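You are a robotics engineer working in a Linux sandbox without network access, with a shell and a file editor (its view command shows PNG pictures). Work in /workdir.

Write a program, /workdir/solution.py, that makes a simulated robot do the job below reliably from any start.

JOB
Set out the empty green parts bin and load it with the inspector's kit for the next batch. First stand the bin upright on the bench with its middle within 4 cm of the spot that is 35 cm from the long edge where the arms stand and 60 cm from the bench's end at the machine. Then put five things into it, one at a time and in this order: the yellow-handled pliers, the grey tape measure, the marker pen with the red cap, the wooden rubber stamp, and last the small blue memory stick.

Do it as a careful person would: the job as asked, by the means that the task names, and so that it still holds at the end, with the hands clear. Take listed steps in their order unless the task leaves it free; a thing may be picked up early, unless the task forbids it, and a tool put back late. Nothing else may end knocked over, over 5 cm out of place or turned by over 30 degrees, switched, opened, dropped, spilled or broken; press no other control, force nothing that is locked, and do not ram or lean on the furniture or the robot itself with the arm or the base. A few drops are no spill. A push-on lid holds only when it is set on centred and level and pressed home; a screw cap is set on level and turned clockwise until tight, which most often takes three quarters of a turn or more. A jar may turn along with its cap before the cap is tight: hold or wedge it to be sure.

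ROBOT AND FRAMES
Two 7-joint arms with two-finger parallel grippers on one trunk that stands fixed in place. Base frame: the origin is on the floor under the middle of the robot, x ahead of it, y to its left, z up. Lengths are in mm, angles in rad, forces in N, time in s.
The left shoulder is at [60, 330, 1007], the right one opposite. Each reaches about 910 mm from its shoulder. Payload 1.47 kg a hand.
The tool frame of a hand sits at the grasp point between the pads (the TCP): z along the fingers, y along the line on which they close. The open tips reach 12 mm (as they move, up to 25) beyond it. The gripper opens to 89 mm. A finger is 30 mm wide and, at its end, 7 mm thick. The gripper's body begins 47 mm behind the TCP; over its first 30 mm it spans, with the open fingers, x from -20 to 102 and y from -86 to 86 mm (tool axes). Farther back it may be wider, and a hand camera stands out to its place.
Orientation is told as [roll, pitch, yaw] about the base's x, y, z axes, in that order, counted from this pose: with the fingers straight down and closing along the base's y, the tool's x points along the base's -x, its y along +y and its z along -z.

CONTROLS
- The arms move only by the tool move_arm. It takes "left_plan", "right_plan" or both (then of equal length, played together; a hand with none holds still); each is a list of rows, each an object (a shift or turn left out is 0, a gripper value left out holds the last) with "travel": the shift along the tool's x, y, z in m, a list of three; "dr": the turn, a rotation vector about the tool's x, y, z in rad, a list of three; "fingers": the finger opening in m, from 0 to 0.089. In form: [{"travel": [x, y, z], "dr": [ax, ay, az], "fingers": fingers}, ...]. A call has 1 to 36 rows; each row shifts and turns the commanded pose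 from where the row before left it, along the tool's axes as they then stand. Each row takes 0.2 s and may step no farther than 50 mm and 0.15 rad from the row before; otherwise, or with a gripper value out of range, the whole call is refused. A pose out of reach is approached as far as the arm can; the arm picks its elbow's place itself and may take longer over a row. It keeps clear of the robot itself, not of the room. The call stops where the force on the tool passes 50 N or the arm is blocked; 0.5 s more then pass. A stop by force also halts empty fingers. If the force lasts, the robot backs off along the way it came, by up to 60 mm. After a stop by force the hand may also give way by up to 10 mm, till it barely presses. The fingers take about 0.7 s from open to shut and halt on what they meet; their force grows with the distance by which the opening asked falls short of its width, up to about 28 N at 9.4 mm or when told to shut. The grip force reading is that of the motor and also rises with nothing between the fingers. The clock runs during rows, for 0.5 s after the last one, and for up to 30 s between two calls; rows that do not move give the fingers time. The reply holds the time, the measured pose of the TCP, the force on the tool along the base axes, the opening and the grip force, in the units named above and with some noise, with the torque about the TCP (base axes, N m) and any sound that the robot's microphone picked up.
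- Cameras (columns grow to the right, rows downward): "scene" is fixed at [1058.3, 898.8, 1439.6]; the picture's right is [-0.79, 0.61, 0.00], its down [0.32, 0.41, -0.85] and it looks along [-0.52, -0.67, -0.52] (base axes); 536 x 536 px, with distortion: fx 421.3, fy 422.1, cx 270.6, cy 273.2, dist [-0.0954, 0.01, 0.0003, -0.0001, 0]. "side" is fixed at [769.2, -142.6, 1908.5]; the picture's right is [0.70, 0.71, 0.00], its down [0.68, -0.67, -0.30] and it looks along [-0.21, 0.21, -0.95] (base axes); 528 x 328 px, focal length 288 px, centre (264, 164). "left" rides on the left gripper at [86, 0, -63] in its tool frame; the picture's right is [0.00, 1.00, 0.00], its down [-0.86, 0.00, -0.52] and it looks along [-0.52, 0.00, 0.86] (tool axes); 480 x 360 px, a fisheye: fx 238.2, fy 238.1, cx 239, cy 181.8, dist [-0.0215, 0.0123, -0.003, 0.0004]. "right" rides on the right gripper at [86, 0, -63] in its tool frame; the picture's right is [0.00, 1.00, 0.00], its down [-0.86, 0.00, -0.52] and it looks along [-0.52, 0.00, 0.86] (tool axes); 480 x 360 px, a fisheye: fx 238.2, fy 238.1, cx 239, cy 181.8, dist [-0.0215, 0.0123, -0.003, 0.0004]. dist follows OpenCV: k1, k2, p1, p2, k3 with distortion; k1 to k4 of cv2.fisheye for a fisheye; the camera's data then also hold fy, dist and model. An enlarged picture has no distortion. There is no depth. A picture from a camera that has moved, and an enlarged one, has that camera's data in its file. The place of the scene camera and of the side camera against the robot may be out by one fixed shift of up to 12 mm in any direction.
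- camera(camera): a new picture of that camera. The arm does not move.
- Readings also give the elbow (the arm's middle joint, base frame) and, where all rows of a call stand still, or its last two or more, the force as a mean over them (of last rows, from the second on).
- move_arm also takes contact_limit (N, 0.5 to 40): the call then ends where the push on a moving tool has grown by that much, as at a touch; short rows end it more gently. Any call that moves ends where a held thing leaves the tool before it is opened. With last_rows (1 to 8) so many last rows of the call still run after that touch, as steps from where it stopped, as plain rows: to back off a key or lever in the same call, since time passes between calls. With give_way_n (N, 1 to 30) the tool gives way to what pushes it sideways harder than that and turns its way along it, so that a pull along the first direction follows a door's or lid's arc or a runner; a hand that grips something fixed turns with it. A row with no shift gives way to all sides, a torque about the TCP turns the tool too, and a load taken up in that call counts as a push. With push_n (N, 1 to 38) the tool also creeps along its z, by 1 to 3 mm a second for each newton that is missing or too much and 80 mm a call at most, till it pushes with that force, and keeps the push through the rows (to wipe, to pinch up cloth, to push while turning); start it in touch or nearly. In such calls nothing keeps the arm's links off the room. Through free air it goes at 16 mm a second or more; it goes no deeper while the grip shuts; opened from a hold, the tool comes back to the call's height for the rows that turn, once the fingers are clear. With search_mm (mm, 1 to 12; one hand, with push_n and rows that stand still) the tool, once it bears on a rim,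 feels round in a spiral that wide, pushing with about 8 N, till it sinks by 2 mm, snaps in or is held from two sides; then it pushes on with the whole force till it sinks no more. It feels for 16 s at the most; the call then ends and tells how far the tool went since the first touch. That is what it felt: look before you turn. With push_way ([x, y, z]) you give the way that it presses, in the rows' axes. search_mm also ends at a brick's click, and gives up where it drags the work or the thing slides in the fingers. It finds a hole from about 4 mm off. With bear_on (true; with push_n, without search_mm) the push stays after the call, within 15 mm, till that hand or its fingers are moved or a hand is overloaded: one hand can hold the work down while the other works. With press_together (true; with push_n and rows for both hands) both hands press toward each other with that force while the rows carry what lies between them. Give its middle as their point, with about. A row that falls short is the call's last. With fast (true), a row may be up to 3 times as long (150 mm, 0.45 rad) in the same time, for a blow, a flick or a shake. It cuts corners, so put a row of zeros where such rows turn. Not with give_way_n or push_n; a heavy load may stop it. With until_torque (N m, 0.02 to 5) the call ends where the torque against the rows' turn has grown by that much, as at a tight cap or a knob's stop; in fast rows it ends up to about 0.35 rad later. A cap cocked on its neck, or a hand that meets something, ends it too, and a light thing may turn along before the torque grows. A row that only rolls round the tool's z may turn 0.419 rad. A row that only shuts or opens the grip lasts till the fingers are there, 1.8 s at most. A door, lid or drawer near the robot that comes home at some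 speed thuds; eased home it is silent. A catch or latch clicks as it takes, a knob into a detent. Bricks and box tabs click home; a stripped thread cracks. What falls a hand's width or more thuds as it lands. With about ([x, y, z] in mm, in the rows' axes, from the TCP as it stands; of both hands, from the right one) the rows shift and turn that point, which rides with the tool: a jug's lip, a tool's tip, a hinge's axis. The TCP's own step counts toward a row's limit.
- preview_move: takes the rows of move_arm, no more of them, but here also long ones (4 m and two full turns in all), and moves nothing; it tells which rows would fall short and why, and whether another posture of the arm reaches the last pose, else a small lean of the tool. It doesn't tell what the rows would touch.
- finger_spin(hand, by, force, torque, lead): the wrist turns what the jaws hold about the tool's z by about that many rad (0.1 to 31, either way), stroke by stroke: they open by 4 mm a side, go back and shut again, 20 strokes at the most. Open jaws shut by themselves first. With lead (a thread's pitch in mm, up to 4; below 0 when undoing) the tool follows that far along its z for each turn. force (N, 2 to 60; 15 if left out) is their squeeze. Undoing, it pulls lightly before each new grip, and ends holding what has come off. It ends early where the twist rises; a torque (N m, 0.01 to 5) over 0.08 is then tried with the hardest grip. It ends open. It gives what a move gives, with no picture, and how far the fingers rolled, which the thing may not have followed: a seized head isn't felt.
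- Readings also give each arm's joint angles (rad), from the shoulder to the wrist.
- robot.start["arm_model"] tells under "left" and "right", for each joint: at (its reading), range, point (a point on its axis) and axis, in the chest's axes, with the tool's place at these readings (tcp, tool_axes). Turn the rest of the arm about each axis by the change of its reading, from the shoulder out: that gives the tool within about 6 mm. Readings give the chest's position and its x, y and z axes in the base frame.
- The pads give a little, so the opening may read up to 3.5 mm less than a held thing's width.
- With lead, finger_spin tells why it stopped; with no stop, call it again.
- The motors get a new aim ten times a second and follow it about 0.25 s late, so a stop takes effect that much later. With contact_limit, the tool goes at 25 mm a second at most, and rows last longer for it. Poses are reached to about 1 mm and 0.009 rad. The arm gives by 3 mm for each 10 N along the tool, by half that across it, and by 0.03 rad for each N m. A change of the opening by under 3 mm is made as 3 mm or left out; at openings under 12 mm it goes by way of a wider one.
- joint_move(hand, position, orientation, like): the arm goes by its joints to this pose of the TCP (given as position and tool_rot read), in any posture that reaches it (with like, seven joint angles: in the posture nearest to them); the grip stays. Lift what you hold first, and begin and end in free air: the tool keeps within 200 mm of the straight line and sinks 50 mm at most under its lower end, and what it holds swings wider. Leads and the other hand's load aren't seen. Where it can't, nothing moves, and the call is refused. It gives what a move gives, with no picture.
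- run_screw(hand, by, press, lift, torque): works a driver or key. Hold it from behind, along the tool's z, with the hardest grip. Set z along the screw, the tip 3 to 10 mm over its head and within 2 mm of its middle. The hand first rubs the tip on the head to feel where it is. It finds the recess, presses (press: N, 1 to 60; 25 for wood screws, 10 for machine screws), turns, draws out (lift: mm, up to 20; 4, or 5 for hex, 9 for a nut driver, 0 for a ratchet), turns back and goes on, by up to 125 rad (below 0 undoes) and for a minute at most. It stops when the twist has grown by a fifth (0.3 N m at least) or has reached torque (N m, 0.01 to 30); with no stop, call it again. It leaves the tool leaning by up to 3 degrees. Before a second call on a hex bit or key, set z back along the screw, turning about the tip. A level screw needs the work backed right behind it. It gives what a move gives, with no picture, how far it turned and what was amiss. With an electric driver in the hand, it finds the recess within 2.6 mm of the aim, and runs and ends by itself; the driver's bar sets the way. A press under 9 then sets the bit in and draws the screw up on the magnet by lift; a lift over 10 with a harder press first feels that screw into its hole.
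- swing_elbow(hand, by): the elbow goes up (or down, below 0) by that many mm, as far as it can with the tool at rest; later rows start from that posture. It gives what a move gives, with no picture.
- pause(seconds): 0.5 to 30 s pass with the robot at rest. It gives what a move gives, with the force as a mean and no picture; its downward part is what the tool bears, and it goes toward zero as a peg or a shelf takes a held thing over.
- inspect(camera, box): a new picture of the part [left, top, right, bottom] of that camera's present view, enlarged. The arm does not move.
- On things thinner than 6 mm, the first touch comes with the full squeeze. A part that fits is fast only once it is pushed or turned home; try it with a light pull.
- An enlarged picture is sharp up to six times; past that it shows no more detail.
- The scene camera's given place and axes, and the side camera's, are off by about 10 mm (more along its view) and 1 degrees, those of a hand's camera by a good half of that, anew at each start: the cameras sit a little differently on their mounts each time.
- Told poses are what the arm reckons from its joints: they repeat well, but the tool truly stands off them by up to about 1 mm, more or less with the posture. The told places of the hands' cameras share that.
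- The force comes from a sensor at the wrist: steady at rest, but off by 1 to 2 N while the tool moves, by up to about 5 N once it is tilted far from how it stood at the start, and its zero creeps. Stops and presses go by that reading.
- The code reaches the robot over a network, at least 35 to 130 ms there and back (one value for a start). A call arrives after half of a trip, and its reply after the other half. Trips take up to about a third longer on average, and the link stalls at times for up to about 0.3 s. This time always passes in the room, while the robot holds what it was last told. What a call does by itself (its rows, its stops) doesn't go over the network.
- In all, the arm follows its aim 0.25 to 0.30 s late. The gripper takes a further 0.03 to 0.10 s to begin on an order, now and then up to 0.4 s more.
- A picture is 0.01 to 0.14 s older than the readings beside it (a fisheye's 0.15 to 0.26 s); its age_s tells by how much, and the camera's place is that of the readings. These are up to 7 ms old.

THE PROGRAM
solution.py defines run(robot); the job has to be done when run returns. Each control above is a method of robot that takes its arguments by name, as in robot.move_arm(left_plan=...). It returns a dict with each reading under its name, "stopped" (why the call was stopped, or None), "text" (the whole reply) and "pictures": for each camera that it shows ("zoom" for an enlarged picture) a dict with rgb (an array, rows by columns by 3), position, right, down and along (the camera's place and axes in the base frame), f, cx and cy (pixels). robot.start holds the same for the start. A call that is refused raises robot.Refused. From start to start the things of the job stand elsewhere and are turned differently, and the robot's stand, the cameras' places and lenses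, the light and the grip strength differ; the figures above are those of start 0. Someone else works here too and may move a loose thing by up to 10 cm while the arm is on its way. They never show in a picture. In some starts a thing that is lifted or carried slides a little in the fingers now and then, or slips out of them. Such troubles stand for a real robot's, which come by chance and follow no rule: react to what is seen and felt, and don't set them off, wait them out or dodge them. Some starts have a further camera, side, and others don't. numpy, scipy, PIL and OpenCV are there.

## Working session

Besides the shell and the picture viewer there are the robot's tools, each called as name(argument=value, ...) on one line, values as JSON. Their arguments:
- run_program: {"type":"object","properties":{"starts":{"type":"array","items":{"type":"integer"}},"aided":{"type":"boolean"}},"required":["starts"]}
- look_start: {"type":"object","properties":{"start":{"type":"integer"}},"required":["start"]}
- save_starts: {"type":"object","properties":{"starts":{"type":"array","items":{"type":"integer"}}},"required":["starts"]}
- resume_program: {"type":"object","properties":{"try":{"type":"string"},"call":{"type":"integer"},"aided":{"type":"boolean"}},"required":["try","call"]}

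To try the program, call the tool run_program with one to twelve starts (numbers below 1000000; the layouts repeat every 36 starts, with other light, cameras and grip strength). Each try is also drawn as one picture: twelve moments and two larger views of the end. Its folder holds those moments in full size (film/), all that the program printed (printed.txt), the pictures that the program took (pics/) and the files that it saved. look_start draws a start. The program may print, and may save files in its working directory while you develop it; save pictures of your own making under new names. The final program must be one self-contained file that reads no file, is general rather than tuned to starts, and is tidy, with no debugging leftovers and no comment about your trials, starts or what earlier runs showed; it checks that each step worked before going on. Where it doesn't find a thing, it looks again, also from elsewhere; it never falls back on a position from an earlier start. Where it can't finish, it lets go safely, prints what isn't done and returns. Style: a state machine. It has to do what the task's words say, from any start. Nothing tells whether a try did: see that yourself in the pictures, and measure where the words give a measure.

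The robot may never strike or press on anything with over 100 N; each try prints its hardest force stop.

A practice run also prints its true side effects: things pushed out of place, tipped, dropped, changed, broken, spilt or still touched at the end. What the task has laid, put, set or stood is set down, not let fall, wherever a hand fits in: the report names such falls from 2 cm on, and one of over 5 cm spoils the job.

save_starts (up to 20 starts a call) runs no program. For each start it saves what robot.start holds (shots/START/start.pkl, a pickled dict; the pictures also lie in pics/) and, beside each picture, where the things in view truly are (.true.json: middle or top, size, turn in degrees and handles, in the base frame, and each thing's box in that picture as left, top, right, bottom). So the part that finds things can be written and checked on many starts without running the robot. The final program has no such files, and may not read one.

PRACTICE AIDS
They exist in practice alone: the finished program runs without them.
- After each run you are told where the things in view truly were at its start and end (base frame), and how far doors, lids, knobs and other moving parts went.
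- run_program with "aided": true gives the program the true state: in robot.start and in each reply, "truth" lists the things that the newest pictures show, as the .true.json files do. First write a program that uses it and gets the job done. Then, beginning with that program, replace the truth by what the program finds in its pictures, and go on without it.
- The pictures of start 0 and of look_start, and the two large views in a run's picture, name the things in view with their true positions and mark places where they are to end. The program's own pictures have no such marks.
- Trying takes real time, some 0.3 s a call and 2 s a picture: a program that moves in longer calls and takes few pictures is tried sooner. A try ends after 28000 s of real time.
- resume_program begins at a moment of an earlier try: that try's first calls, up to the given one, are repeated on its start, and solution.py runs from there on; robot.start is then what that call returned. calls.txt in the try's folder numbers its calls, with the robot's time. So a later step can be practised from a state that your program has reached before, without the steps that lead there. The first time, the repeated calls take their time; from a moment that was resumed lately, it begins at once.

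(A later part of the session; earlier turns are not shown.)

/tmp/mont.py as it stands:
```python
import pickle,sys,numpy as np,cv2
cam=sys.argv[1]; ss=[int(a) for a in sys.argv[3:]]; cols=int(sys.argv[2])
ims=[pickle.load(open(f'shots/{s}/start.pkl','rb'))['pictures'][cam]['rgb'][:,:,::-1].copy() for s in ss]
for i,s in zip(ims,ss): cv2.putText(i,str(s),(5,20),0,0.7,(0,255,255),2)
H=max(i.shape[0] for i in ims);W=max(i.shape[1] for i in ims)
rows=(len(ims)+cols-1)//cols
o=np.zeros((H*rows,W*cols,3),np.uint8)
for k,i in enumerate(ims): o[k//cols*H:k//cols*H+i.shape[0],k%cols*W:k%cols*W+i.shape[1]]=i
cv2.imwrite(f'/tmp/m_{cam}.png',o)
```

```bash
cd /workdir; cat dev/src/30_planner.py; cat dev/expl_common.py; cat dev/kin.py; cat dev/cam.py
```

```text
# ---------------------------------------------------------------- planning

BARRED = 100.0  # a cost from here on means that it can't be done
APPROACH_GAP, RELEASE_GAP = 22.0, 6.0  # opening beyond a thing's width
HOVER = 100.0
SPOT_LEEWAY = 22.0  # how much of the spot's tolerance is spent on bringing the bin into reach
# Where each thing's middle belongs in the bin (x from front to back, y across), so that all fit.
SEATS = {PLIERS: (0, 38), TAPE: (30, -25), PEN: (-30, 20), STAMP: (-45, -25), STICK: (-60, 0)}


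@dataclass
class Carry:
    """One pick and put."""
    thing: Thing
    side: str
    grip: Grip
    hold: np.ndarray  # the thing's pose in the tool frame
    put: np.ndarray  # the tool's pose when the thing is let go
    cost: float
    final: bool = True  # False for a rest on the way

    @property
    def pick(self):
        return self.thing.pose @ np.linalg.inv(self.hold)


def shortfall(value, least, ample):
    """The cost of a margin: none when ample, barred when under the least."""
    short = np.maximum((ample - value) / (ample - least), 0)
    return np.where(short > 1, BARRED + 10 * short, 4 * short ** 2)


def minimise(cost, bounds, rounds=14, count=110):
    """A seeded search that samples ever closer round its best samples."""
    random = np.random.default_rng(0)
    low, high = np.array(bounds, float).T
    samples = random.uniform(low, high, (4 * count, len(low)))
    values = cost(*samples.T)
    for _ in range(rounds):
        best = np.argsort(values)[:14]
        samples, values = samples[best], values[best]
        spread = 0.6 * samples.std(0) + 0.012 * (high - low)
        fresh = np.clip(samples[random.integers(len(best), size=count)] + random.normal(size=(count, len(low))) * spread, low, high)
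        samples, values = np.vstack([samples, fresh]), np.concatenate([values, cost(*fresh.T)])
    return samples[values.argmin()], values.min()


def approach_opening(grip):
    return min(grip.width + APPROACH_GAP, FULL_OPEN)


def release_opening(grip):
    return grip.width + RELEASE_GAP


def holds(thing, grip, facing, slide, tilt):
    """The thing's pose in the tool frame, for a hand with this facing that leans by `tilt` along it."""
    resting = thing.model.resting(thing.rest, 0, 0, 0, 0)
    top = place(resting, thing.model.points)[:, 2].max()
    facing = facing + heading(thing.rest.rotation @ np.array(grip.axis)) + np.pi / 2
    rotation = turn(Z, facing) @ FINGERS_DOWN @ turn(Y, tilt)
    sine, cosine = np.sin(tilt)[..., None], np.cos(tilt)[..., None]
    tip_height = grip.low + PAD_HALF * np.abs(sine)
    across, back = (a.ravel() for a in np.meshgrid(np.linspace(-1, 1, 17) * PAD_HALF, np.linspace(0, PAD_LENGTH, 21)))
    touching = tip_height + across * sine + back * cosine < top
    lead = ((across * cosine - back * sine) * touching).sum(-1) / touching.sum(-1)
    point = place(resting, np.array([grip.point], float))[0] * (1, 1, 0)
    tip = point + level(facing) * (slide - lead)[..., None] + Z * tip_height
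    return np.linalg.inv(pose(rotation, tip - tip_depth(grip.width) * rotation[..., 2])) @ resting


class Planner:
    """Chooses carries for one thing among the others as they now stand."""

    def __init__(self, world, thing):
        self.world, self.thing, self.bench = world, thing, world.bench
        self.others = world.obstacles(without=thing.name)
        self.own = Obstacles(thing.at(thing.model.resting(thing.rest, 0, 0, 0, 0)).parts)

    def choices(self, sides=tuple(SHOULDER)):
        """Each arm, grip and facing, with the bounds of facing, slide and tilt."""
        for side, grip, facing in product(sides, self.thing.rest.grips, (0, np.pi)):
            swivel = np.pi / 2 if grip.round else 0
            yield side, grip, [(facing - swivel, facing + swivel), (-grip.slide, grip.slide), (-0.7, 1.1)]

    def arms_near(self):
        return [side for side in SHOULDER if np.linalg.norm(self.thing.centre - SHOULDER[side]) < 980]

    def arm_cost(self, side, tools):
        lean, spin = lean_and_spin(side, tools)
        reach = np.minimum(reach_left(side, tools), reach_left(side, raised(tools, HOVER)) + 4)
        wrist = wrist_of(side, tools)
        forearm = wrist[..., None, :] + unit(SHOULDER[side] - wrist)[..., None, :] * np.arange(0, 200, 40)[:, None]
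        room = np.minimum(self.others.clearance(forearm, 100.0), wrist[..., 2] - self.bench.top) - WRIST_RADIUS
        return (shortfall(reach, 0, 12) + shortfall(SPIN_LIMIT - np.abs(spin), 0, 1.3) + shortfall(room, 5, 30)
                + 0.8 * (lean ** 2).sum(-1))

    def bench_cost(self, side, grip, hold, poses):
        """The cost of taking or leaving the thing at these poses on the bench."""
        tools = poses @ np.linalg.inv(hold)
        hand = place(tools, hand_points(approach_opening(grip)))
        body = hand_points(approach_opening(grip))[:, 2] < -35
        return (self.arm_cost(side, tools) + shortfall(self.others.clearance(hand), 2, 14)
                + shortfall(hand[..., body, 2].min(-1) - self.bench.top, 4, 14))

    def grip_cost(self, grip, hold, slide):
        """The cost of a hold as such: off the grip's middle, or with the hand too near the thing."""
        resting = self.thing.model.resting(self.thing.rest, 0, 0, 0, 0)
        hand = place(resting @ np.linalg.inv(hold), hand_points(approach_opening(grip)))
        return shortfall(self.own.clearance(hand), 1, 5) + 1.5 * (slide / max(grip.slide, 1)) ** 2

    def spot_poses(self, hold, dx, dy, askew):
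        centre, yaw = self.world.bin_target()
        return self.thing.model.resting(self.thing.rest, centre[0] + dx, centre[1] + dy, yaw + askew, self.bench.top)

    def seat_poses(self, grip, hold, x, y, askew, pitch, roll, lift):
        """The thing in the bin, lowered until it or the hand is `lift` over the floor."""
        bin_ = self.world.things[BIN]
        facing = heading(self.thing.rest.rotation @ np.swapaxes(hold[..., :3, :3], -1, -2) @ X)
        rotation = turn(Z, bin_.yaw + askew) @ turn(Y, pitch) @ turn(X, roll) @ turn(Z, -facing) @ self.thing.rest.rotation
        poses = pose(rotation, vector(x, y, 0) @ bin_.pose[:3, :3].T + bin_.centre)
        lowest = place(poses, self.thing.model.points)[..., 2].min(-1)
        tips = place(poses @ np.linalg.inv(hold), hand_points(release_opening(grip)))[..., 2].min(-1)
        return raised(poses, self.bench.top + BIN_WALL + lift - np.minimum(lowest, tips)), np.maximum(lowest - tips, 0)

    def goal_bounds(self):
        if self.thing.name == BIN:
            return [(0, 0), (0, 0), (-0.06, 0.06)]
        askew = 0.45 if self.thing.rest.steady else 0.1
        return [(-100, 100), (-55, 55), (-0.9, 0.9), (-askew, askew), (-askew, askew), (0, 0)]

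    def goal(self, side, grip, hold, *where):
        """The thing's poses at its goal, and their cost."""
        if self.thing.name == BIN:
            poses = self.spot_poses(hold, *where)
            return poses, self.bench_cost(side, grip, hold, poses) + 100 * where[2] ** 2
        x, y, _, pitch, roll, lift = where
        poses, gap = self.seat_poses(grip, hold, *where)
        tools = poses @ np.linalg.inv(hold)
        seat = SEATS[self.thing.name]
        in_bin = place(np.linalg.inv(self.world.things[BIN].pose) @ poses, self.thing.model.points)
        inside = (BIN_FOOT - BIN_WALL - np.abs(in_bin[..., :2])).min((-1, -2))
        cost = (self.arm_cost(side, tools)
                + shortfall(self.others.clearance(place(tools, hand_points(release_opening(grip)))), 0, 9)
                + shortfall(self.others.clearance(place(poses, self.thing.model.points)), 0, 6)
                + shortfall(inside, 2, 9) + shortfall(-gap, -14, -3) + 0.2 * lift
                + (pitch ** 2 + roll ** 2) * (6 if self.thing.rest.steady else 100)
                + np.hypot(0.5 * (x - seat[0]), y - seat[1]) / 8)
        return poses, cost

    def best_to_goal(self, sides, with_pick):
        """The cheapest carry to the goal; without the pick, the cheapest hold to arrive with."""
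        carries = []
        for side, grip, bounds in self.choices(sides):
            def cost(facing, slide, tilt, *where):
                hold = holds(self.thing, grip, facing, slide, tilt)
                total = self.goal(side, grip, hold, *where)[1] + self.grip_cost(grip, hold, slide)
                return total + self.bench_cost(side, grip, hold, self.thing.pose) if with_pick else total

            best, value = minimise(cost, bounds + self.goal_bounds())
            hold = holds(self.thing, grip, *best[:3])
            put = self.goal(side, grip, hold, *best[3:])[0] @ np.linalg.inv(hold)
            carries.append(Carry(self.thing, side, grip, hold, put, value))
        return sorted(carries, key=lambda carry: carry.cost)
import pickle
class X:
    def __init__(s,robot): s.r=robot; s.last=robot.start; s.log=[]
    def pose(s,h): return np.array(s.last[h+'_position']),rpy_to_R(s.last[h+'_tool_rot'])
    def go(s,h,p,R,fingers=None,**k):
        p0,R0=s.pose(h); rows=rows_between(p0,R0,np.array(p,float),R,fingers)
        for i in range(0,len(rows),36):
            s.last=s.r.move_arm(**{h+'_plan':rows[i:i+36]},**k)
        p1,R1=s.pose(h)
        print('go',h,np.round(p),'err',np.round(p1-p,1),round(float(np.linalg.norm(Rot.from_matrix(R1.T@R).as_rotvec())),3),s.last['stopped'],s.last[h+'_joint angles'],list(s.last.get('pictures',{})))
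        return s.last
    def grip(s,h,w):
        s.last=s.r.move_arm(**{h+'_plan':[{'fingers':w/1000}]}); return s.last
    def shot(s,cam,tag,box=None):
        r=s.r.camera(camera=cam) if box is None else s.r.inspect(camera=cam,box=box)
        pic=list(r['pictures'].values())[0]
        s.log.append(dict(tag=tag,cam=cam,pic=pic,state={k:v for k,v in s.last.items() if k not in('pictures',)},reply={k:v for k,v in r.items() if k!='pictures'}))
        return pic
    def save(s,name='log.pkl'): pickle.dump(s.log,open(name,'wb'))
    def jm(s,h,p,R,q=None):
        arm=Arm(s.r.start,h); q,e1,e2=arm.ik(np.array(p,float),R,q)
        try:
            s.last=s.r.joint_move(hand=h,position=[float(v) for v in p],orientation=[float(v) for v in R_to_rpy(R)],like=[float(v) for v in q])
        except s.r.Refused as e:
            print('refused',e); return None
        p1,R1=s.pose(h)
        print('jm',h,np.round(p),'ik',np.round(q,2),round(e1,1),round(e2,3),'err',np.round(p1-p,1),round(float(np.linalg.norm(Rot.from_matrix(R1.T@R).as_rotvec())),3),s.last['stopped'],s.last[h+'_joint angles'],s.last['clock'])
        return s.last
    def aim(s,h,tag,P,size,cam=None):
        c=s.r.camera(camera=cam or h)['pictures'][cam or h]
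        uv=project(c,np.array(P,float)); r=size*c['f']/np.linalg.norm(np.array(P)-c['position'])/2
        H,W=c['rgb'].shape[:2]
        box=[int(max(0,uv[0]-r)),int(max(0,uv[1]-r)),int(min(W,uv[0]+r)),int(min(H,uv[1]+r))]
        return s.shot(cam or h,tag,box)
    def campose(s,cp,at,upv):
        cp=np.array(cp,float);al=unit(np.array(at)-cp); up=unit(np.array(upv,float)-al*(al@upv))
        R=look_R(al*0.857+up*0.516,up*0.857-al*0.516); return cp-R@np.array([86,0,-63]),R
    def still(s): s.last=s.r.pause(seconds=0.5)
import numpy as np
from scipy.spatial.transform import Rotation as Rot
DOWN=np.diag([-1.,1.,-1.])
def rpy_to_R(r): return Rot.from_euler('xyz',r).as_matrix()@DOWN
def R_to_rpy(R): return Rot.from_matrix(R@DOWN).as_euler('xyz')
def unit(v):
    v=np.asarray(v,float); return v/np.linalg.norm(v)
def rows_between(p0,R0,p1,R1,fingers=None,step=45.,turn=0.14):
    rv=Rot.from_matrix(R0.T@R1).as_rotvec()
    n=max(1,int(np.ceil(max(np.linalg.norm(p1-p0)/step,np.linalg.norm(rv)/turn))))
    rows=[];R=R0.copy();dR=Rot.from_rotvec(rv/n).as_matrix()
    for i in range(n):
        row={'travel':[float(x) for x in R.T@(p1-p0)/n/1000],'dr':[float(x) for x in rv/n]}
        if fingers is not None: row['fingers']=fingers/1000
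        rows.append(row);R=R@dR
    return rows
def look_R(z,xhint):
    z=unit(z);x=np.asarray(xhint,float);x=unit(x-z*(x@z));return np.column_stack([x,np.cross(z,x),z])
def skew(a): return np.array([[0,-a[2],a[1]],[a[2],0,-a[0]],[-a[1],a[0],0]])
class Arm:
    def __init__(s,start,h):
        m=start['arm_model'][h]; C=np.array(start['chest axes']).T; c=np.array(start['chest position'])
        C=np.eye(3)
        s.q0=np.array(m['at']); s.rng=np.array(m['range']); s.P=np.array(m['point'])@C.T+c
        s.A=np.array([unit(a) for a in m['axis']])@C.T; s.tcp=C@np.array(m['tcp'])+c
        s.Rt=C@np.array(m['tool_axes']).T
        s.K=[skew(a) for a in s.A]; s.K2=[k@k for k in s.K]; s.h=h
    def fk(s,q,full=False):
        R=np.eye(3);t=np.zeros(3);P=[];A=[]
        for i in range(7):
            P.append(R@s.P[i]+t);A.append(R@s.A[i])
            d=q[i]-s.q0[i];Ri=np.eye(3)+np.sin(d)*s.K[i]+(1-np.cos(d))*s.K2[i]
            t=t+R@(s.P[i]-Ri@s.P[i]);R=R@Ri
        p=R@s.tcp+t;Rt=R@s.Rt
        return (p,Rt,np.array(P),np.array(A)) if full else (p,Rt)
    def ik(s,p,R,q=None,n=100):
        if q is None:
            a=np.arctan2(p[1]-s.P[0][1],p[0]-s.P[0][0])*s.A[0][2]
            q=np.array([a,0.5,0,1.7,0,1.0,0.])
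        q=np.array(q,float)
        for it in range(n):
            pp,RR,P,A=s.fk(q,True)
            e=np.r_[(p-pp)/300,Rot.from_matrix(R@RR.T).as_rotvec()]
            J=np.vstack([np.cross(A,pp-P).T/300,A.T])
            Ji=J.T@np.linalg.inv(J@J.T+1e-4*np.eye(6))
            z=np.zeros(7);z[2]=-0.3*q[2]
            dq=Ji@e+(np.eye(7)-Ji@J)@z*(it<n-10)
            dq*=min(1,0.3/np.abs(dq).max())
            q=np.clip(q+dq,s.rng[:,0],s.rng[:,1])
            if np.abs(dq).max()<1e-4:break
        return q,np.linalg.norm(e[:3])*300,np.linalg.norm(e[3:])
SH={'left':np.array([60,330,1007.]),'right':np.array([60,-330,1007.])}
def tool_R(heading,tilt,side=0.,spin=0.):
    # fingers lean outward by tilt along heading; camera on the outer side
    return Rot.from_euler('ZXY',[heading,side,-tilt]).as_matrix()@np.diag([1.,-1,-1])@Rot.from_euler('z',spin).as_matrix()
def wrist_dist(h,p,R):
    z=R[:,2];F=p-247*z-SH[h];n=unit(F-z*(F@z));return np.linalg.norm(F-76*n)
import numpy as np,cv2
def project(c,P):
    P=np.asarray(P,float); D=P-c['position']
    x,y,z=D@c['right'],D@c['down'],D@c['along']
    m=c.get('model'); fy=c.get('fy',c['f'])
    if m=='fisheye':
        r=np.hypot(x,y)+1e-9; t=np.arctan2(r,z); k=c['dist']; t2=t*t
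        td=t*(1+t2*(k[0]+t2*(k[1]+t2*(k[2]+t2*k[3])))); a,b=x/r*td,y/r*td
    else:
        z=np.maximum(z,1e-3);a,b=x/z,y/z
        if m=='radial':
            k1,k2,p1,p2,k3=c['dist']; r2=a*a+b*b; g=1+r2*(k1+r2*(k2+r2*k3))
            a,b=a*g+2*p1*a*b+p2*(r2+2*a*a),b*g+p1*(r2+2*b*b)+2*p2*a*b
    return np.stack([c['f']*a+c['cx'],fy*b+c['cy']],-1)
def rays(c,uv):
    uv=np.asarray(uv,float); sh=uv.shape[:-1]; uv=uv.reshape(-1,1,2)
    K=np.array([[c['f'],0,c['cx']],[0,c.get('fy',c['f']),c['cy']],[0,0,1.]])
    m=c.get('model')
    if m=='fisheye': n=cv2.fisheye.undistortPoints(uv,K,np.array(c['dist'],float))
    else: n=cv2.undistortPoints(uv,K,np.array(c['dist'],float) if m else None)
    n=n.reshape(-1,2); d=n[:,:1]*c['right']+n[:,1:]*c['down']+c['along']
    return (d/np.linalg.norm(d,axis=1,keepdims=True)).reshape(*sh,3)
def onplane(c,uv,z):
    d=rays(c,uv); return c['position']+d*((z-c['position'][2])/d[...,2:3])
def plane_view(c,o,ex,ey,xr,yr,res):
    xs=np.arange(xr[0],xr[1],res);ys=np.arange(yr[0],yr[1],res)
    P=o+xs[None,:,None]*ex+ys[:,None,None]*ey
    uv=project(c,P).astype(np.float32)
    return cv2.remap(c['rgb'],uv[...,0],uv[...,1],cv2.INTER_CUBIC)
def grid(im,xr,yr,res,step=20):
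    im=im.copy();ov=im.copy()
    for x in range(int(np.ceil(xr[0]/step))*step,int(xr[1]),step):
        u=int(round((x-xr[0])/res));cv2.line(ov,(u,0),(u,im.shape[0]),(255,0,255),1);cv2.putText(im,str(x),(u+1,10),0,0.35,(255,255,0),1);cv2.putText(ov,str(x),(u+1,10),0,0.35,(255,255,0),1)
    for y in range(int(np.ceil(yr[0]/step))*step,int(yr[1]),step):
        v=int(round((y-yr[0])/res));cv2.line(ov,(0,v),(im.shape[1],v),(255,0,255),1);cv2.putText(im,str(y),(0,v-1),0,0.35,(255,255,0),1);cv2.putText(ov,str(y),(0,v-1),0,0.35,(255,255,0),1)
    return cv2.addWeighted(im,0.65,ov,0.35,0)
def gamma(im,g=0.5): return (255*(im/255.)**g).astype(np.uint8)
```

View /workdir/start0/pics/000_scene.png

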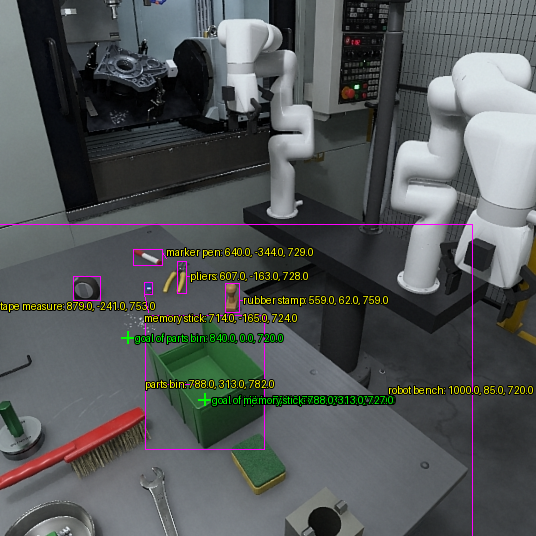

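```bash
cd /workdir; ls /tmp/*.py; cat /tmp/joint.py; ls shots/0 shots/0/pics; cat shots/0/pics/000_scene.true.json | head -c 3000; ls pics
```

```text
/tmp/a.py
/tmp/comb.py
/tmp/feas.py
/tmp/joint.py
/tmp/js.py
/tmp/mont.py
/tmp/seat.py
/tmp/summ.py
/tmp/summ2.py
import sys,time,pickle
sys.path.insert(0,'/tmp'); from feas import *
sys.path.insert(0,'dev'); from mont import mont
GG={PLIERS:Grip((49,0,0),Y,25,2,3),TAPE:Grip((0,0,5),Y,32,38,14),PEN:Grip((0,0,0),Y,17,2,40),STAMP:Grip((0,0,24),Y,32,51,0,True),STICK:Grip((-6,0,0),Y,18,1.5,14)}
FC={PLIERS:0,TAPE:np.pi,PEN:np.pi,STAMP:np.pi,STICK:np.pi}
AS={PLIERS:(.3,.45),TAPE:(.08,.08),PEN:(.45,.5),STAMP:(.1,.1),STICK:(.8,.6)}
PW={PLIERS:(25,10),TAPE:(150,150),PEN:(12,4),STAMP:(100,100),STICK:(3,4)}
lo=[];hi=[]
for n in KIT:
    g=GG[n];sw=2.5 if g.round else 1e-3
    b=np.array([(FC[n]-sw,FC[n]+sw),(-g.slide-1e-3,g.slide+1e-3),(-.2,.9),(-100,80),(-55,55),(-1.6,1.6),(-AS[n][0],AS[n][0]),(-AS[n][1],AS[n][1]),(0,20 if n in(PEN,STICK) else 1e-3)]); lo+=list(b[:,0]);hi+=list(b[:,1])
lo=np.array(lo+[-.6]);hi=np.array(hi+[.6])
w=world(800); m=MODELS[BIN]; w.things[BIN]=Thing(BIN,m.rests[0],m.resting(m.rests[0],0,0,0,720))
parts=w.things[BIN].parts[:-1]
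thick=[block((-116.5,116.5),(71,300),(720,845)),block((-116.5,116.5),(-300,-71),(720,845))]
WALL=Obstacles(parts+thick)
TH={n:Thing(n,MODELS[n].rests[0],MODELS[n].resting(MODELS[n].rests[0],0,0,0,723)) for n in KIT}
PL={n:Planner(w,TH[n]) for n in KIT}; LOC={n:Obstacles(TH[n].parts) for n in KIT}
def sf(v,least,ample): return 4*np.maximum((ample-v)/(ample-least),0)**2
def ev(S,D,detail=False):
    tot=0;fr={};info={}
    BW=pose(turn(Z,.4+S[:,-1]),np.array([60+D*np.cos(.4),-330+D*np.sin(.4),0]))
    for i,n in enumerate(KIT):
        s=S[:,9*i:9*i+9].T;g=GG[n];m=MODELS[n];h=holds(TH[n],g,*s[:3]);poses,gap=PL[n].seat_poses(g,h,*s[3:]);tools=poses@np.linalg.inv(h)
        hand=place(tools,hand_points(release_opening(g)));load=place(poses,m.points);tw=BW@tools
        reach=np.minimum(reach_left('right',tw),reach_left('right',raised(tw,100))+4)
        hc=WALL.clearance(hand,14.); ins=(BIN_FOOT-BIN_WALL-np.abs(load[...,:2])).min((-1,-2))
        c=sf(reach,0,12)+sf(hc,0,10)+sf(ins,1,8)+sf(-gap,-14,-3)+PW[n][0]*s[6]**2+PW[n][1]*s[7]**2+1.0*(s[1]/max(g.slide,1))**2+1.0*s[2]**2
        sup=s[8]+0.;ho=lo_=np.full(len(S),14.)
        for a,inv in fr.items():
            f=lambda P:P@np.swapaxes(inv[:,:3,:3],1,2)+inv[:,None,:3,3]
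            h_=LOC[a].clearance(f(hand),14.);l_=LOC[a].clearance(f(load),25.)
            if n in(PEN,STICK) and a in(PLIERS,PEN): c=c+sf(h_,-4,0)+sf(l_,-4,0); sup=np.minimum(sup,l_)
            else: c=c+sf(h_,0,12)+sf(l_,0,9); ho=np.minimum(ho,h_);lo_=np.minimum(lo_,l_)
        c=c+sf(-sup,-14,0)+0.05*s[8]
        fr[n]=np.linalg.inv(pose(turn(Z,heading(poses[:,:3,0])),poses[:,:3,3]*(1,1,0))); tot=tot+c
        info[n]=dict(c=c[0],reach=reach[0],wall=hc[0],ins=ins[0],hand=ho[0],load=lo_[0],sup=sup[0],tool=tools[0],fr=fr[n][0])
    return info if detail else tot
def cma(f,x,sig,gens,rng,lam=40):
    N=len(x);mu=lam//2;wt=np.log(mu+.5)-np.log(np.arange(1,mu+1));wt/=wt.sum();me=1/(wt**2).sum()
    cc=4/(N+4);cs=(me+2)/(N+me+5);c1=2/((N+1.3)**2+me)*3;cm=min(1-c1,3*2*(me-2+1/me)/((N+2)**2+me));ds=1+cs
    pc=np.zeros(N);ps=np.zeros(N);C=np.eye(N);best=(1e9,x)
    for g in range(gens):
        d,B=np.linalg.eigh(C);d=np.sqrt(np.maximum(d,1e-12));z=rng.normal(size=(lam,N));y=(z*d)@B.T;Xs=x+sig*y;Xc=np.clip(Xs,0,1)
        v=f(Xc)+50*((Xs-Xc)**2).sum(1);o=np.argsort(v)[:mu]
        if v[o[0]]<best[0]:best=(v[o[0]],Xc[o[0]])
        yw=wt@y[o];x=x+sig*yw;ps=(1-cs)*ps+np.sqrt(cs*(2-cs)*me)*(B@(wt@z[o]));pc=(1-cc)*pc+np.sqrt(cc*(2-cc)*me)*yw
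        C=(1-c1-cm)*C+c1*np.outer(pc,pc)+cm*(y[o].T*wt)@y[o];sig*=np.exp(cs/ds*(np.linalg.norm(ps)/np.sqrt(N)-1))
    return best
def draw(info,upto):
    im=np.full((300,400,3),255,np.uint8)
    f=lambda P:cv2.convexHull((P[:,:2]*(1.3,-1.3)+(230,150)).astype(np.int32))
    for p in parts: cv2.polylines(im,[f(p)],True,(0,120,0),1)
    for n in KIT[:upto+1]:
        for p in TH[n].parts: cv2.polylines(im,[f(place(np.linalg.inv(info[n]['fr']),p))],True,(0,0,0),1)
    for p in hand_parts(release_opening(GG[n]))[:7]: cv2.polylines(im,[f(place(info[n]['tool'],p))],True,(255,0,0),1)
    return im
def show(v,S,D):
    info=ev(S[None],D,True); print('total %.1f heading %.2f'%(v,S[-1]))
    for i,n in enumerate(KIT): print('  ',n[:6],np.round(S[9*i:9*i+9],2).tolist(),' '.join(f'{k} {x:.1f}' for k,x in info[n].items() if k not in('tool','fr')))
    return [draw(info,i) for i in range(5)]
A=[0,0,.6,5,30,-.08,.15,.4,0, 3.14,-4,.64,-11,-22,-.68,0,0,0, 3.14,-30,.6,-32,36,.07,.2,.4,14, 4.27,0,.7,-84,-28,-.43,0,0,0, 3.14,-7,.6,-50,33,1.2,.4,-.3,12, 0]
Bq=[0,0,.6,18,1,.5,.15,-.3,0, 3.14,-12,.7,-25,23,.64,0,0,0, 3.14,-30,.54,-39,-31,.12,.2,-.4,14, 1.68,0,.8,-86,27,.15,0,0,0, 3.14,-9,.7,-63,-33,-1.1,.4,.3,12, 0]
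Cq=[0,0,.6,13,21,-.23,.2,.4,0, 3.14,12,.3,-71,-13,.97,0,0,0, 3.14,0,.44,40,0,-.65,-.2,.4,14, 2.79,0,.5,-16,-27,-1,0,0,0, 3.14,-4,.8,-7,30,.88,.4,-.17,11, 0]
if __name__=='__main__':
    D=848;seed=int(sys.argv[1]);rng=np.random.default_rng(seed);out=[];t0=time.time()
    while time.time()-t0<470:
        x=(np.array([A,Bq,Cq][len(out)%3])-lo)/(hi-lo);sg=rng.choice([.04,.08,.13]);x[-1]=rng.uniform(.1,.9)
        v,x=cma(lambda U:ev(lo+U*(hi-lo),D),np.clip(x,0,1),sg,330,rng);out.append((v,lo+x*(hi-lo)));print(len(out)%3,sg,round(v,1),flush=True)
    pickle.dump(out,open(f'/tmp/joint{seed}.pkl','wb'))
shots/0:
pics
start.pkl

shots/0/pics:
000_left.json
000_left.png
000_left.true.json
000_right.json
000_right.png
000_right.true.json
000_scene.json
000_scene.png
000_scene.true.json
000_side.json
000_side.png
000_side.true.json
{"time_s": 0.0, "things": [{"name": "parts bin", "centre": [788.0, 313.0, 782.0], "size": [150.0, 235.0, 125.0], "yaw": 0.0, "tilt": 0, "foot_top_z": [720.0, 845.0], "handles": [[787.0, 198.0, 785.0]], "box": [145, 315, 264, 449]}, {"name": "robot bench", "top": [1000.0, 85.0, 720.0], "size": [480.0, 1340.0], "yaw": 180.0, "box": [-15, 224, 472, 554]}, {"name": "pliers", "centre": [607.0, -163.0, 728.0], "size": [173.0, 40.0, 16.0], "yaw": -129.0, "tilt": 1, "foot_top_z": [718.0, 737.0], "handles": [[639.0, -137.0, 727.0]], "box": [177, 261, 186, 293]}, {"name": "tape measure", "centre": [879.0, -241.0, 753.0], "size": [72.0, 32.0, 67.0], "yaw": -36.0, "tilt": 1, "foot_top_z": [720.0, 787.0], "box": [73, 276, 100, 300]}, {"name": "marker pen", "centre": [640.0, -344.0, 729.0], "size": [135.0, 20.0, 18.0], "yaw": -75.0, "tilt": 0, "foot_top_z": [720.0, 738.0], "box": [133, 249, 162, 265]}, {"name": "rubber stamp", "centre": [559.0, 62.0, 759.0], "size":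 [62.0, 32.0, 78.0], "yaw": 48.0, "tilt": 0, "foot_top_z": [720.0, 798.0], "handles": [[559.0, 62.0, 781.0]], "box": [225, 283, 239, 312]}, {"name": "memory stick", "centre": [714.0, -165.0, 724.0], "size": [58.0, 18.0, 9.0], "yaw": 75.0, "tilt": 0, "foot_top_z": [720.0, 729.0], "box": [144, 282, 152, 294]}]}
```

```bash
cd /workdir; cat > /tmp/st.py <<'E'
import pickle,numpy as np
for i in range(36):
    s=pickle.load(open(f'shots/{i}/start.pkl','rb'))
    o=[]
    for h in('left','right'):
        o.append(f"{np.round(s[h+'_position']).astype(int)} {np.round(s[h+'_tool_rot'],1)} {np.round(s[h+'_joint angles'],1)}")
    print(i,*o,sorted(s['pictures']),np.round(s['chest position']))
print(s.keys()); print({k:v for k,v in s['pictures']['left'].items() if k!='rgb'})
E
python /tmp/st.py; cat /tmp/feas.py; cat runs/005_start0/calls.txt | head -20; cat dev/mont.py
```

```text
0 [ 450  668 1036] [0. 0. 0.] [-0.5  0.1 -0.2  1.7  0.   1.3  2.4] [ 364 -144 1155] [0. 0. 0.] [ 1.  -0.4 -0.3  1.9 -0.1  1.7 -2.5] ['left', 'right', 'scene', 'side'] [  -0.   -0. 1007.]
1 [ 368  131 1121] [ 0.  0. -0.] [ 0.9 -0.4 -0.3  2.  -0.1  1.6 -2.5] [ 382 -261 1082] [ 0. -0.  0.] [ 1.3 -0.8 -0.7  2.2 -0.5  1.6 -2.4] ['left', 'right', 'scene', 'side'] [  -0.   -0. 1007.]
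2 [ 396  238 1143] [0. 0. 0.] [ 1.5 -0.7 -0.8  1.9 -0.5  1.8 -2.4] [ 368 -136 1141] [ 0.  0. -0.] [ 1.  -0.4 -0.3  1.9 -0.1  1.6 -2.4] ['left', 'right', 'scene', 'side'] [   0.   -0. 1007.]
3 [ 385  564 1158] [0. 0. 0.] [-0.7 -0.2  0.1  1.7  0.   1.6  2.5] [ 403 -227 1104] [ 0.  0. -0.] [ 1.4 -0.6 -0.7  2.  -0.4  1.6 -2.4] ['left', 'right', 'scene', 'side'] [   0.    0. 1007.]
4 [ 385   74 1151] [0. 0. 0.] [ 0.7 -0.2 -0.   1.7 -0.   1.6 -2.5] [ 391 -248 1074] [ 0.  0. -0.] [ 1.3 -0.7 -0.7  2.2 -0.5  1.6 -2.4] ['left', 'right', 'scene', 'side'] [  -0.    0. 1007.]
5 [ 469  645 1136] [ 0.  0. -0.] [-0.5  0.2 -0.2  1.3  0.   1.6  2.5] [ 351 -172 1126] [-0.  0.  0.] [ 1.1 -0.5 -0.4  2.  -0.2  1.6 -2.4] ['left', 'right', 'scene', 'side'] [  -0.    0. 1007.]
6 [ 355  601 1162] [ 0.  0. -0.] [-0.6 -0.2 -0.1  1.7 -0.   1.6  2.4] [ 361 -153 1085] [ 0.  0. -0.] [ 1.  -0.5 -0.4  2.1 -0.2  1.5 -2.4] ['left', 'right', 'scene', 'side'] [   0.    0. 1007.]
7 [ 378  574 1080] [0. 0. 0.] [-0.6 -0.3 -0.   2.  -0.   1.4  2.5] [ 416 -202 1086] [-0. -0.  0.] [ 1.4 -0.5 -0.8  2.  -0.4  1.5 -2.4] ['left', 'right', 'scene', 'side'] [   0.    0. 1007.]
8 [ 356  600 1140] [ 0. -0.  0.] [-0.7 -0.2 -0.   1.8 -0.   1.6  2.4] [ 350 -177 1145] [ 0.  0. -0.] [ 1.1 -0.5 -0.4  2.  -0.2  1.7 -2.4] ['left', 'right', 'scene', 'side'] [   0.   -0. 1007.]
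9 [ 450  668 1036] [0. 0. 0.] [-0.3  0.1 -0.4  1.7  0.1  1.3  2.4] [ 367 -136 1161] [0. 0. 0.] [ 1.  -0.4 -0.3  1.8 -0.1  1.7 -2.5] ['left', 'right', 'scene', 'side'] [  -0.   -0. 1007.]
10 [ 448  671 1036] [0. 0. 0.] [-0.5  0.1 -0.2  1.7  0.   1.3  2.4] [ 368 -134 1158] [ 0.  0. -0.] [ 1.  -0.4 -0.3  1.8 -0.1  1.7 -2.5] ['left', 'right', 'scene', 'side'] [   0.   -0. 1007.]
11 [ 475  636 1153] [0. 0. 0.] [-0.4  0.2 -0.2  1.3  0.   1.7  2.5] [ 393 -245 1068] [ 0.  0. -0.] [ 1.3 -0.7 -0.7  2.2 -0.5  1.5 -2.4] ['left', 'right', 'scene', 'side'] [  -0.    0. 1007.]
12 [ 464  651 1096] [-0.  0.  0.] [-0.4  0.1 -0.3  1.5  0.   1.5  2.4] [ 351 -175 1156] [-0.  0.  0.] [ 1.1 -0.5 -0.4  1.9 -0.2  1.7 -2.4] ['left', 'right', 'scene', 'side'] [   0.   -0. 1007.]
13 [ 386  563 1089] [0. 0. 0.] [-0.6 -0.3 -0.   2.  -0.   1.4  2.5] [ 352 -172 1156] [ 0.  0. -0.] [ 1.1 -0.5 -0.4  1.9 -0.2  1.7 -2.4] ['left', 'right', 'scene', 'side'] [   0.   -0. 1007.]
14 [ 332  624 1081] [0. 0. 0.] [-0.8 -0.3 -0.   2.   0.   1.4  2.3] [ 376 -109 1156] [0. 0. 0.] [ 0.9 -0.3 -0.2  1.8 -0.1  1.6 -2.5] ['left', 'right', 'scene', 'side'] [   0.    0. 1007.]
15 [ 354  601 1118] [0. 0. 0.] [-0.7 -0.3 -0.   1.9  0.   1.5  2.4] [ 357 -162 1139] [0. 0. 0.] [ 1.1 -0.5 -0.4  2.  -0.2  1.6 -2.4] ['left', 'right', 'scene', 'side'] [  -0.   -0. 1007.]
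16 [ 457  660 1106] [0. 0. 0.] [-0.6  0.1 -0.2  1.5  0.   1.5  2.4] [ 357 -160 1153] [0. 0. 0.] [ 1.1 -0.5 -0.4  1.9 -0.2  1.7 -2.4] ['left', 'right', 'scene', 'side'] [  -0.    0. 1007.]
17 [ 350  606 1110] [0. 0. 0.] [-0.8 -0.3  0.   1.9  0.   1.5  2.4] [ 440 -143 1057] [0. 0. 0.] [ 1.5 -0.3 -0.9  2.  -0.2  1.4 -2.5] ['left', 'right', 'scene', 'side'] [  -0.    0. 1007.]
18 [ 453  664 1036] [0. 0. 0.] [-0.3  0.1 -0.4  1.7  0.1  1.3  2.4] [ 358 -160 1096] [-0.  0. -0.] [ 1.  -0.5 -0.4  2.1 -0.2  1.5 -2.4] ['left', 'right', 'scene', 'side'] [   0.   -0. 1007.]
19 [ 360  596 1135] [0. 0. 0.] [-0.6 -0.2 -0.1  1.8 -0.   1.6  2.4] [ 404 -225 1081] [0. 0. 0.] [ 1.4 -0.6 -0.8  2.1 -0.4  1.5 -2.4] ['left', 'right', 'scene', 'side'] [   0.    0. 1007.]
20 [ 357  598 1088] [ 0. -0.  0.] [-0.7 -0.3 -0.   2.  -0.   1.4  2.4] [ 355 -166 1118] [0. 0. 0.] [ 1.1 -0.5 -0.4  2.  -0.2  1.6 -2.4] ['left', 'right', 'scene', 'side'] [   0.   -0. 1007.]
21 [ 461  656 1129] [0. 0. 0.] [-0.5  0.2 -0.2  1.4  0.   1.6  2.4] [ 394 -242 1091] [0. 0. 0.] [ 1.3 -0.7 -0.7  2.1 -0.4  1.6 -2.4] ['left', 'right', 'scene', 'side'] [  -0.    0. 1007.]
22 [ 350  608 1084] [ 0. -0.  0.] [-0.6 -0.3 -0.1  2.  -0.   1.4  2.4] [ 366 -140 1122] [0. 0. 0.] [ 1.1 -0.4 -0.4  2.  -0.2  1.6 -2.4] ['left', 'right', 'scene', 'side'] [  -0.   -0. 1007.]
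23 [ 391  556 1117] [0. 0. 0.] [-0.8 -0.3  0.2  1.9  0.   1.5  2.5] [ 329 -212 1141] [-0.  0.  0.] [ 1.1 -0.7 -0.4  2.1 -0.3  1.7 -2.4] ['left', 'right', 'scene', 'side'] [  -0.   -0. 1007.]
24 [ 357  599 1142] [-0.  0.  0.] [-0.6 -0.2 -0.1  1.8 -0.   1.6  2.4] [ 354 -166 1099] [ 0.  0. -0.] [ 1.  -0.5 -0.4  2.1 -0.2  1.5 -2.5] ['left', 'right', 'scene', 'side'] [  -0.    0. 1007.]
25 [ 348  180 1131] [ 0.  0. -0.] [ 1.1 -0.6 -0.4  2.  -0.2  1.6 -2.4] [ 358 -157 1097] [0. 0. 0.] [ 1.  -0.5 -0.4  2.1 -0.2  1.5 -2.4] ['left', 'right', 'scene', 'side'] [   0.    0. 1007.]
26 [ 456  661 1068] [0. 0. 0.] [-0.4  0.1 -0.3  1.6  0.   1.4  2.4] [ 345 -184 1149] [0. 0. 0.] [ 1.1 -0.6 -0.4  2.  -0.2  1.7 -2.4] ['left', 'right', 'scene', 'side'] [  -0.    0. 1007.]
27 [ 331  624 1147] [0. 0. 0.] [-0.8 -0.2 -0.1  1.8 -0.   1.6  2.3] [ 380  -96 1111] [0. 0. 0.] [ 0.8 -0.3 -0.2  1.9 -0.   1.5 -2.5] ['left', 'right', 'scene', 'side'] [   0.    0. 1007.]
28 [ 336  620 1094] [0. 0. 0.] [-0.6 -0.3 -0.2  2.  -0.1  1.5  2.4] [ 435 -156 1067] [-0.  0.  0.] [ 1.4 -0.4 -0.8  2.  -0.3  1.4 -2.5] ['left', 'right', 'scene', 'side'] [  -0.    0. 1007.]
29 [ 376  576 1068] [ 0.  0. -0.] [-0.6 -0.3 -0.   2.  -0.   1.4  2.5] [ 419 -197 1058] [ 0.  0. -0.] [ 1.4 -0.5 -0.8  2.1 -0.4  1.4 -2.4] ['left', 'right', 'scene', 'side'] [  -0.    0. 1007.]
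30 [ 382  568 1057] [0. 0. 0.] [-0.7 -0.3  0.1  2.1  0.   1.4  2.5] [ 323 -221 1146] [ 0.  0. -0.] [ 1.1 -0.7 -0.4  2.1 -0.3  1.7 -2.4] ['left', 'right', 'scene', 'side'] [   0.   -0. 1007.]
31 [ 422  191 1077] [0. 0. 0.] [ 0.7 -0.3 -0.3  2.  -0.1  1.4 -2.7] [ 408 -221 1084] [-0. -0.  0.] [ 1.4 -0.6 -0.8  2.1 -0.4  1.5 -2.4] ['left', 'right', 'scene', 'side'] [   0.    0. 1007.]
32 [ 449  669 1036] [ 0. -0.  0.] [-0.4  0.1 -0.3  1.7  0.   1.3  2.4] [ 434 -161 1066] [0. 0. 0.] [ 1.3 -0.3 -0.7  2.  -0.2  1.4 -2.5] ['left', 'right', 'scene', 'side'] [   0.    0. 1007.]
33 [ 371  124 1089] [ 0.  0. -0.] [ 0.9 -0.4 -0.3  2.  -0.1  1.5 -2.5] [ 400 -233 1082] [0. 0. 0.] [ 1.3 -0.7 -0.8  2.1 -0.4  1.6 -2.4] ['left', 'right', 'scene', 'side'] [  -0.    0. 1007.]
34 [ 418  199 1086] [0. 0. 0.] [ 0.7 -0.3 -0.3  2.  -0.1  1.4 -2.7] [ 338 -198 1154] [0. 0. 0.] [ 1.1 -0.6 -0.4  2.  -0.2  1.7 -2.4] ['left', 'right', 'scene', 'side'] [  -0.    0. 1007.]
35 [ 327  629 1163] [ 0.  0. -0.] [-0.9 -0.2  0.   1.7  0.   1.6  2.3] [ 428 -178 1068] [ 0.  0. -0.] [ 1.4 -0.5 -0.8  2.  -0.3  1.4 -2.4] ['left', 'right', 'scene', 'side'] [  -0.    0. 1007.]
dict_keys(['stopped', 'text', 'clock', 'left_position', 'left_tool_rot', 'left_ft_force', 'left_torque', 'left_gripper_width', 'left_grip_force', 'left_joint angles', 'left_elbow', 'right_position', 'right_tool_rot', 'right_ft_force', 'right_torque', 'right_gripper_width', 'right_grip_force', 'right_joint angles', 'right_elbow', 'chest position', 'chest axes', 'pictures', 'arm_model'])
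{'position': array([ 240.9,  629.6, 1226.5]), 'right': array([0.0033, 1.    , 0.0031]), 'down': array([ 0.8556, -0.0044,  0.5177]), 'along': array([ 0.5177,  0.0011, -0.8556]), 'f': 238.2, 'cx': 239.0, 'cy': 181.8, 'fy': 238.1, 'dist': array([-0.0215,  0.0123, -0.003 ,  0.0004]), 'model': 'fisheye', 'age_s': 0.208}
import sys,time,pickle,dataclasses
exec(open('dev/src/10_geometry.py').read()); exec(open('dev/src/30_planner.py').read())
class B: top=720.
class W:
    bench=B()
    def __init__(s): s.things={}
    def obstacles(s,without): return Obstacles([p for t in s.things.values() if t.name!=without for p in (t.parts[:-1] if t.name==BIN else t.parts)])
def world(D):
    w=W(); m=MODELS[BIN]; w.things[BIN]=Thing(BIN,m.rests[0],m.resting(m.rests[0],60+D*np.cos(.4),-330+D*np.sin(.4),.4,720)); return w
G={PLIERS:[Grip((49,0,0),Y,25,2,3)],TAPE:[Grip((0,0,5),Y,33,l,14) for l in (26,36,44)],PEN:[Grip((0,0,0),Y,17,2,40)],STAMP:[Grip((0,0,24),Y,32,l,0,True) for l in (46,54)],STICK:[Grip((-6,0,0),Y,18,1.5,12)]}
ASK={PLIERS:(.3,.45),TAPE:(.1,.08),PEN:(.3,.45),STAMP:(.1,.1),STICK:(.5,.6)}
if __name__=='__main__':
  D=float(sys.argv[1]); w=world(D); rng=np.random.default_rng(1); out={}
  for n in KIT:
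    m=MODELS[n]; t=Thing(n,m.rests[0],m.resting(m.rests[0],600,-330,0,720)); P=Planner(w,t); res=[]; t0=time.time()
    for gi,g in enumerate(G[n]):
        fc=np.pi if n==PLIERS else 0
        fc=[f for f in (0,np.pi) if (holds(t,g,np.array(f),np.array(0.),np.array(0.))[0,0]<0)==(n==PLIERS)][0]
        sw=np.pi/2 if g.round else 0
        lo,hi=np.array([(fc-sw,fc+sw),(-g.slide,g.slide),(0,1.1),(-100,80),(-55,55),(-1.5,1.5),(-ASK[n][0],ASK[n][0]),(-ASK[n][1],ASK[n][1]),(0,16 if n in(PEN,STICK) else 0)]).T
        good=np.zeros((0,9)); t1=time.time()
        while time.time()-t1<50/len(G[n]):
            S=rng.uniform(lo,hi,(600,9))
            if len(good)>3:
                # grow from sparse regions
                key=np.round(good[:,[3,4,5]]/(10,5,.15)); _,inv,cnt=np.unique(key,axis=0,return_inverse=True,return_counts=True); pr=1/cnt[inv.ravel()]**2; 
                S[:500]=np.clip(good[rng.choice(len(good),500,p=pr/pr.sum())]+rng.normal(size=(500,9))*(hi-lo)*0.04,lo,hi)
            h=holds(t,g,*S[:,:3].T); poses,gap=P.seat_poses(g,h,*S[:,3:].T); tools=poses@np.linalg.inv(h)
            inb=place(np.linalg.inv(w.things[BIN].pose)@poses,m.points); ins=(BIN_FOOT-BIN_WALL-np.abs(inb[...,:2])).min((-1,-2))
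            k=(reach_left('right',tools)>4)&(reach_left('right',raised(tools,100))>0)&(ins>4)&(gap<8)
            if not k.any(): continue
            S,poses,tools=S[k],poses[k],tools[k]
            c=P.others.clearance(place(tools,hand_points(release_opening(g)))); k=c>4
            good=np.vstack([good,S[k]]); res+=[(gi,s,p,tl,cc) for s,p,tl,cc in zip(S[k],poses[k],tools[k],c[k])]
    A=np.array([r[1] for r in res]); print(n,len(res),'x',A[:,3].min().round(),A[:,3].max().round(),'y',A[:,4].min().round(),A[:,4].max().round(),flush=True); out[n]=res
  pickle.dump(out,open(f'/tmp/feas{int(D)}.pkl','wb'))
1 3.6 s joint_move
2 3.6 s preview_move
3 3.7 s preview_move
4 3.8 s preview_move
5 3.9 s preview_move
6 4.0 s preview_move
7 4.2 s preview_move
8 4.3 s preview_move
9 4.3 s preview_move
10 4.4 s preview_move
11 4.5 s preview_move
12 4.6 s preview_move
13 4.7 s preview_move
14 4.8 s preview_move
15 4.8 s preview_move
16 4.9 s preview_move
17 5.0 s preview_move
18 5.1 s preview_move
19 5.2 s preview_move
20 5.2 s preview_move
import cv2,numpy as np,pickle,sys
def mont(ims,cols,out='/tmp/m.png',tags=None,scale=1):
    ims=[np.ascontiguousarray(i) for i in ims]
    if scale!=1: ims=[cv2.resize(i,None,fx=scale,fy=scale,interpolation=cv2.INTER_AREA if scale<1 else cv2.INTER_CUBIC) for i in ims]
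    H=max(i.shape[0] for i in ims);W=max(i.shape[1] for i in ims)
    o=np.zeros((H*((len(ims)+cols-1)//cols),W*cols,3),np.uint8)
    for k,i in enumerate(ims):
        i=i.copy()
        if tags: cv2.putText(i,str(tags[k]),(5,18),0,0.55,(255,255,0),2)
        o[k//cols*H:k//cols*H+i.shape[0],k%cols*W:k%cols*W+i.shape[1]]=i
    cv2.imwrite(out,o[:,:,::-1])
if __name__=='__main__':
    L=pickle.load(open(sys.argv[1],'rb')); tags=sys.argv[3:]
    L=[l for l in L if not tags or l['tag'] in tags]
    mont([l['pic']['rgb'] for l in L],int(sys.argv[2]),tags=[l['tag'] for l in L])
```

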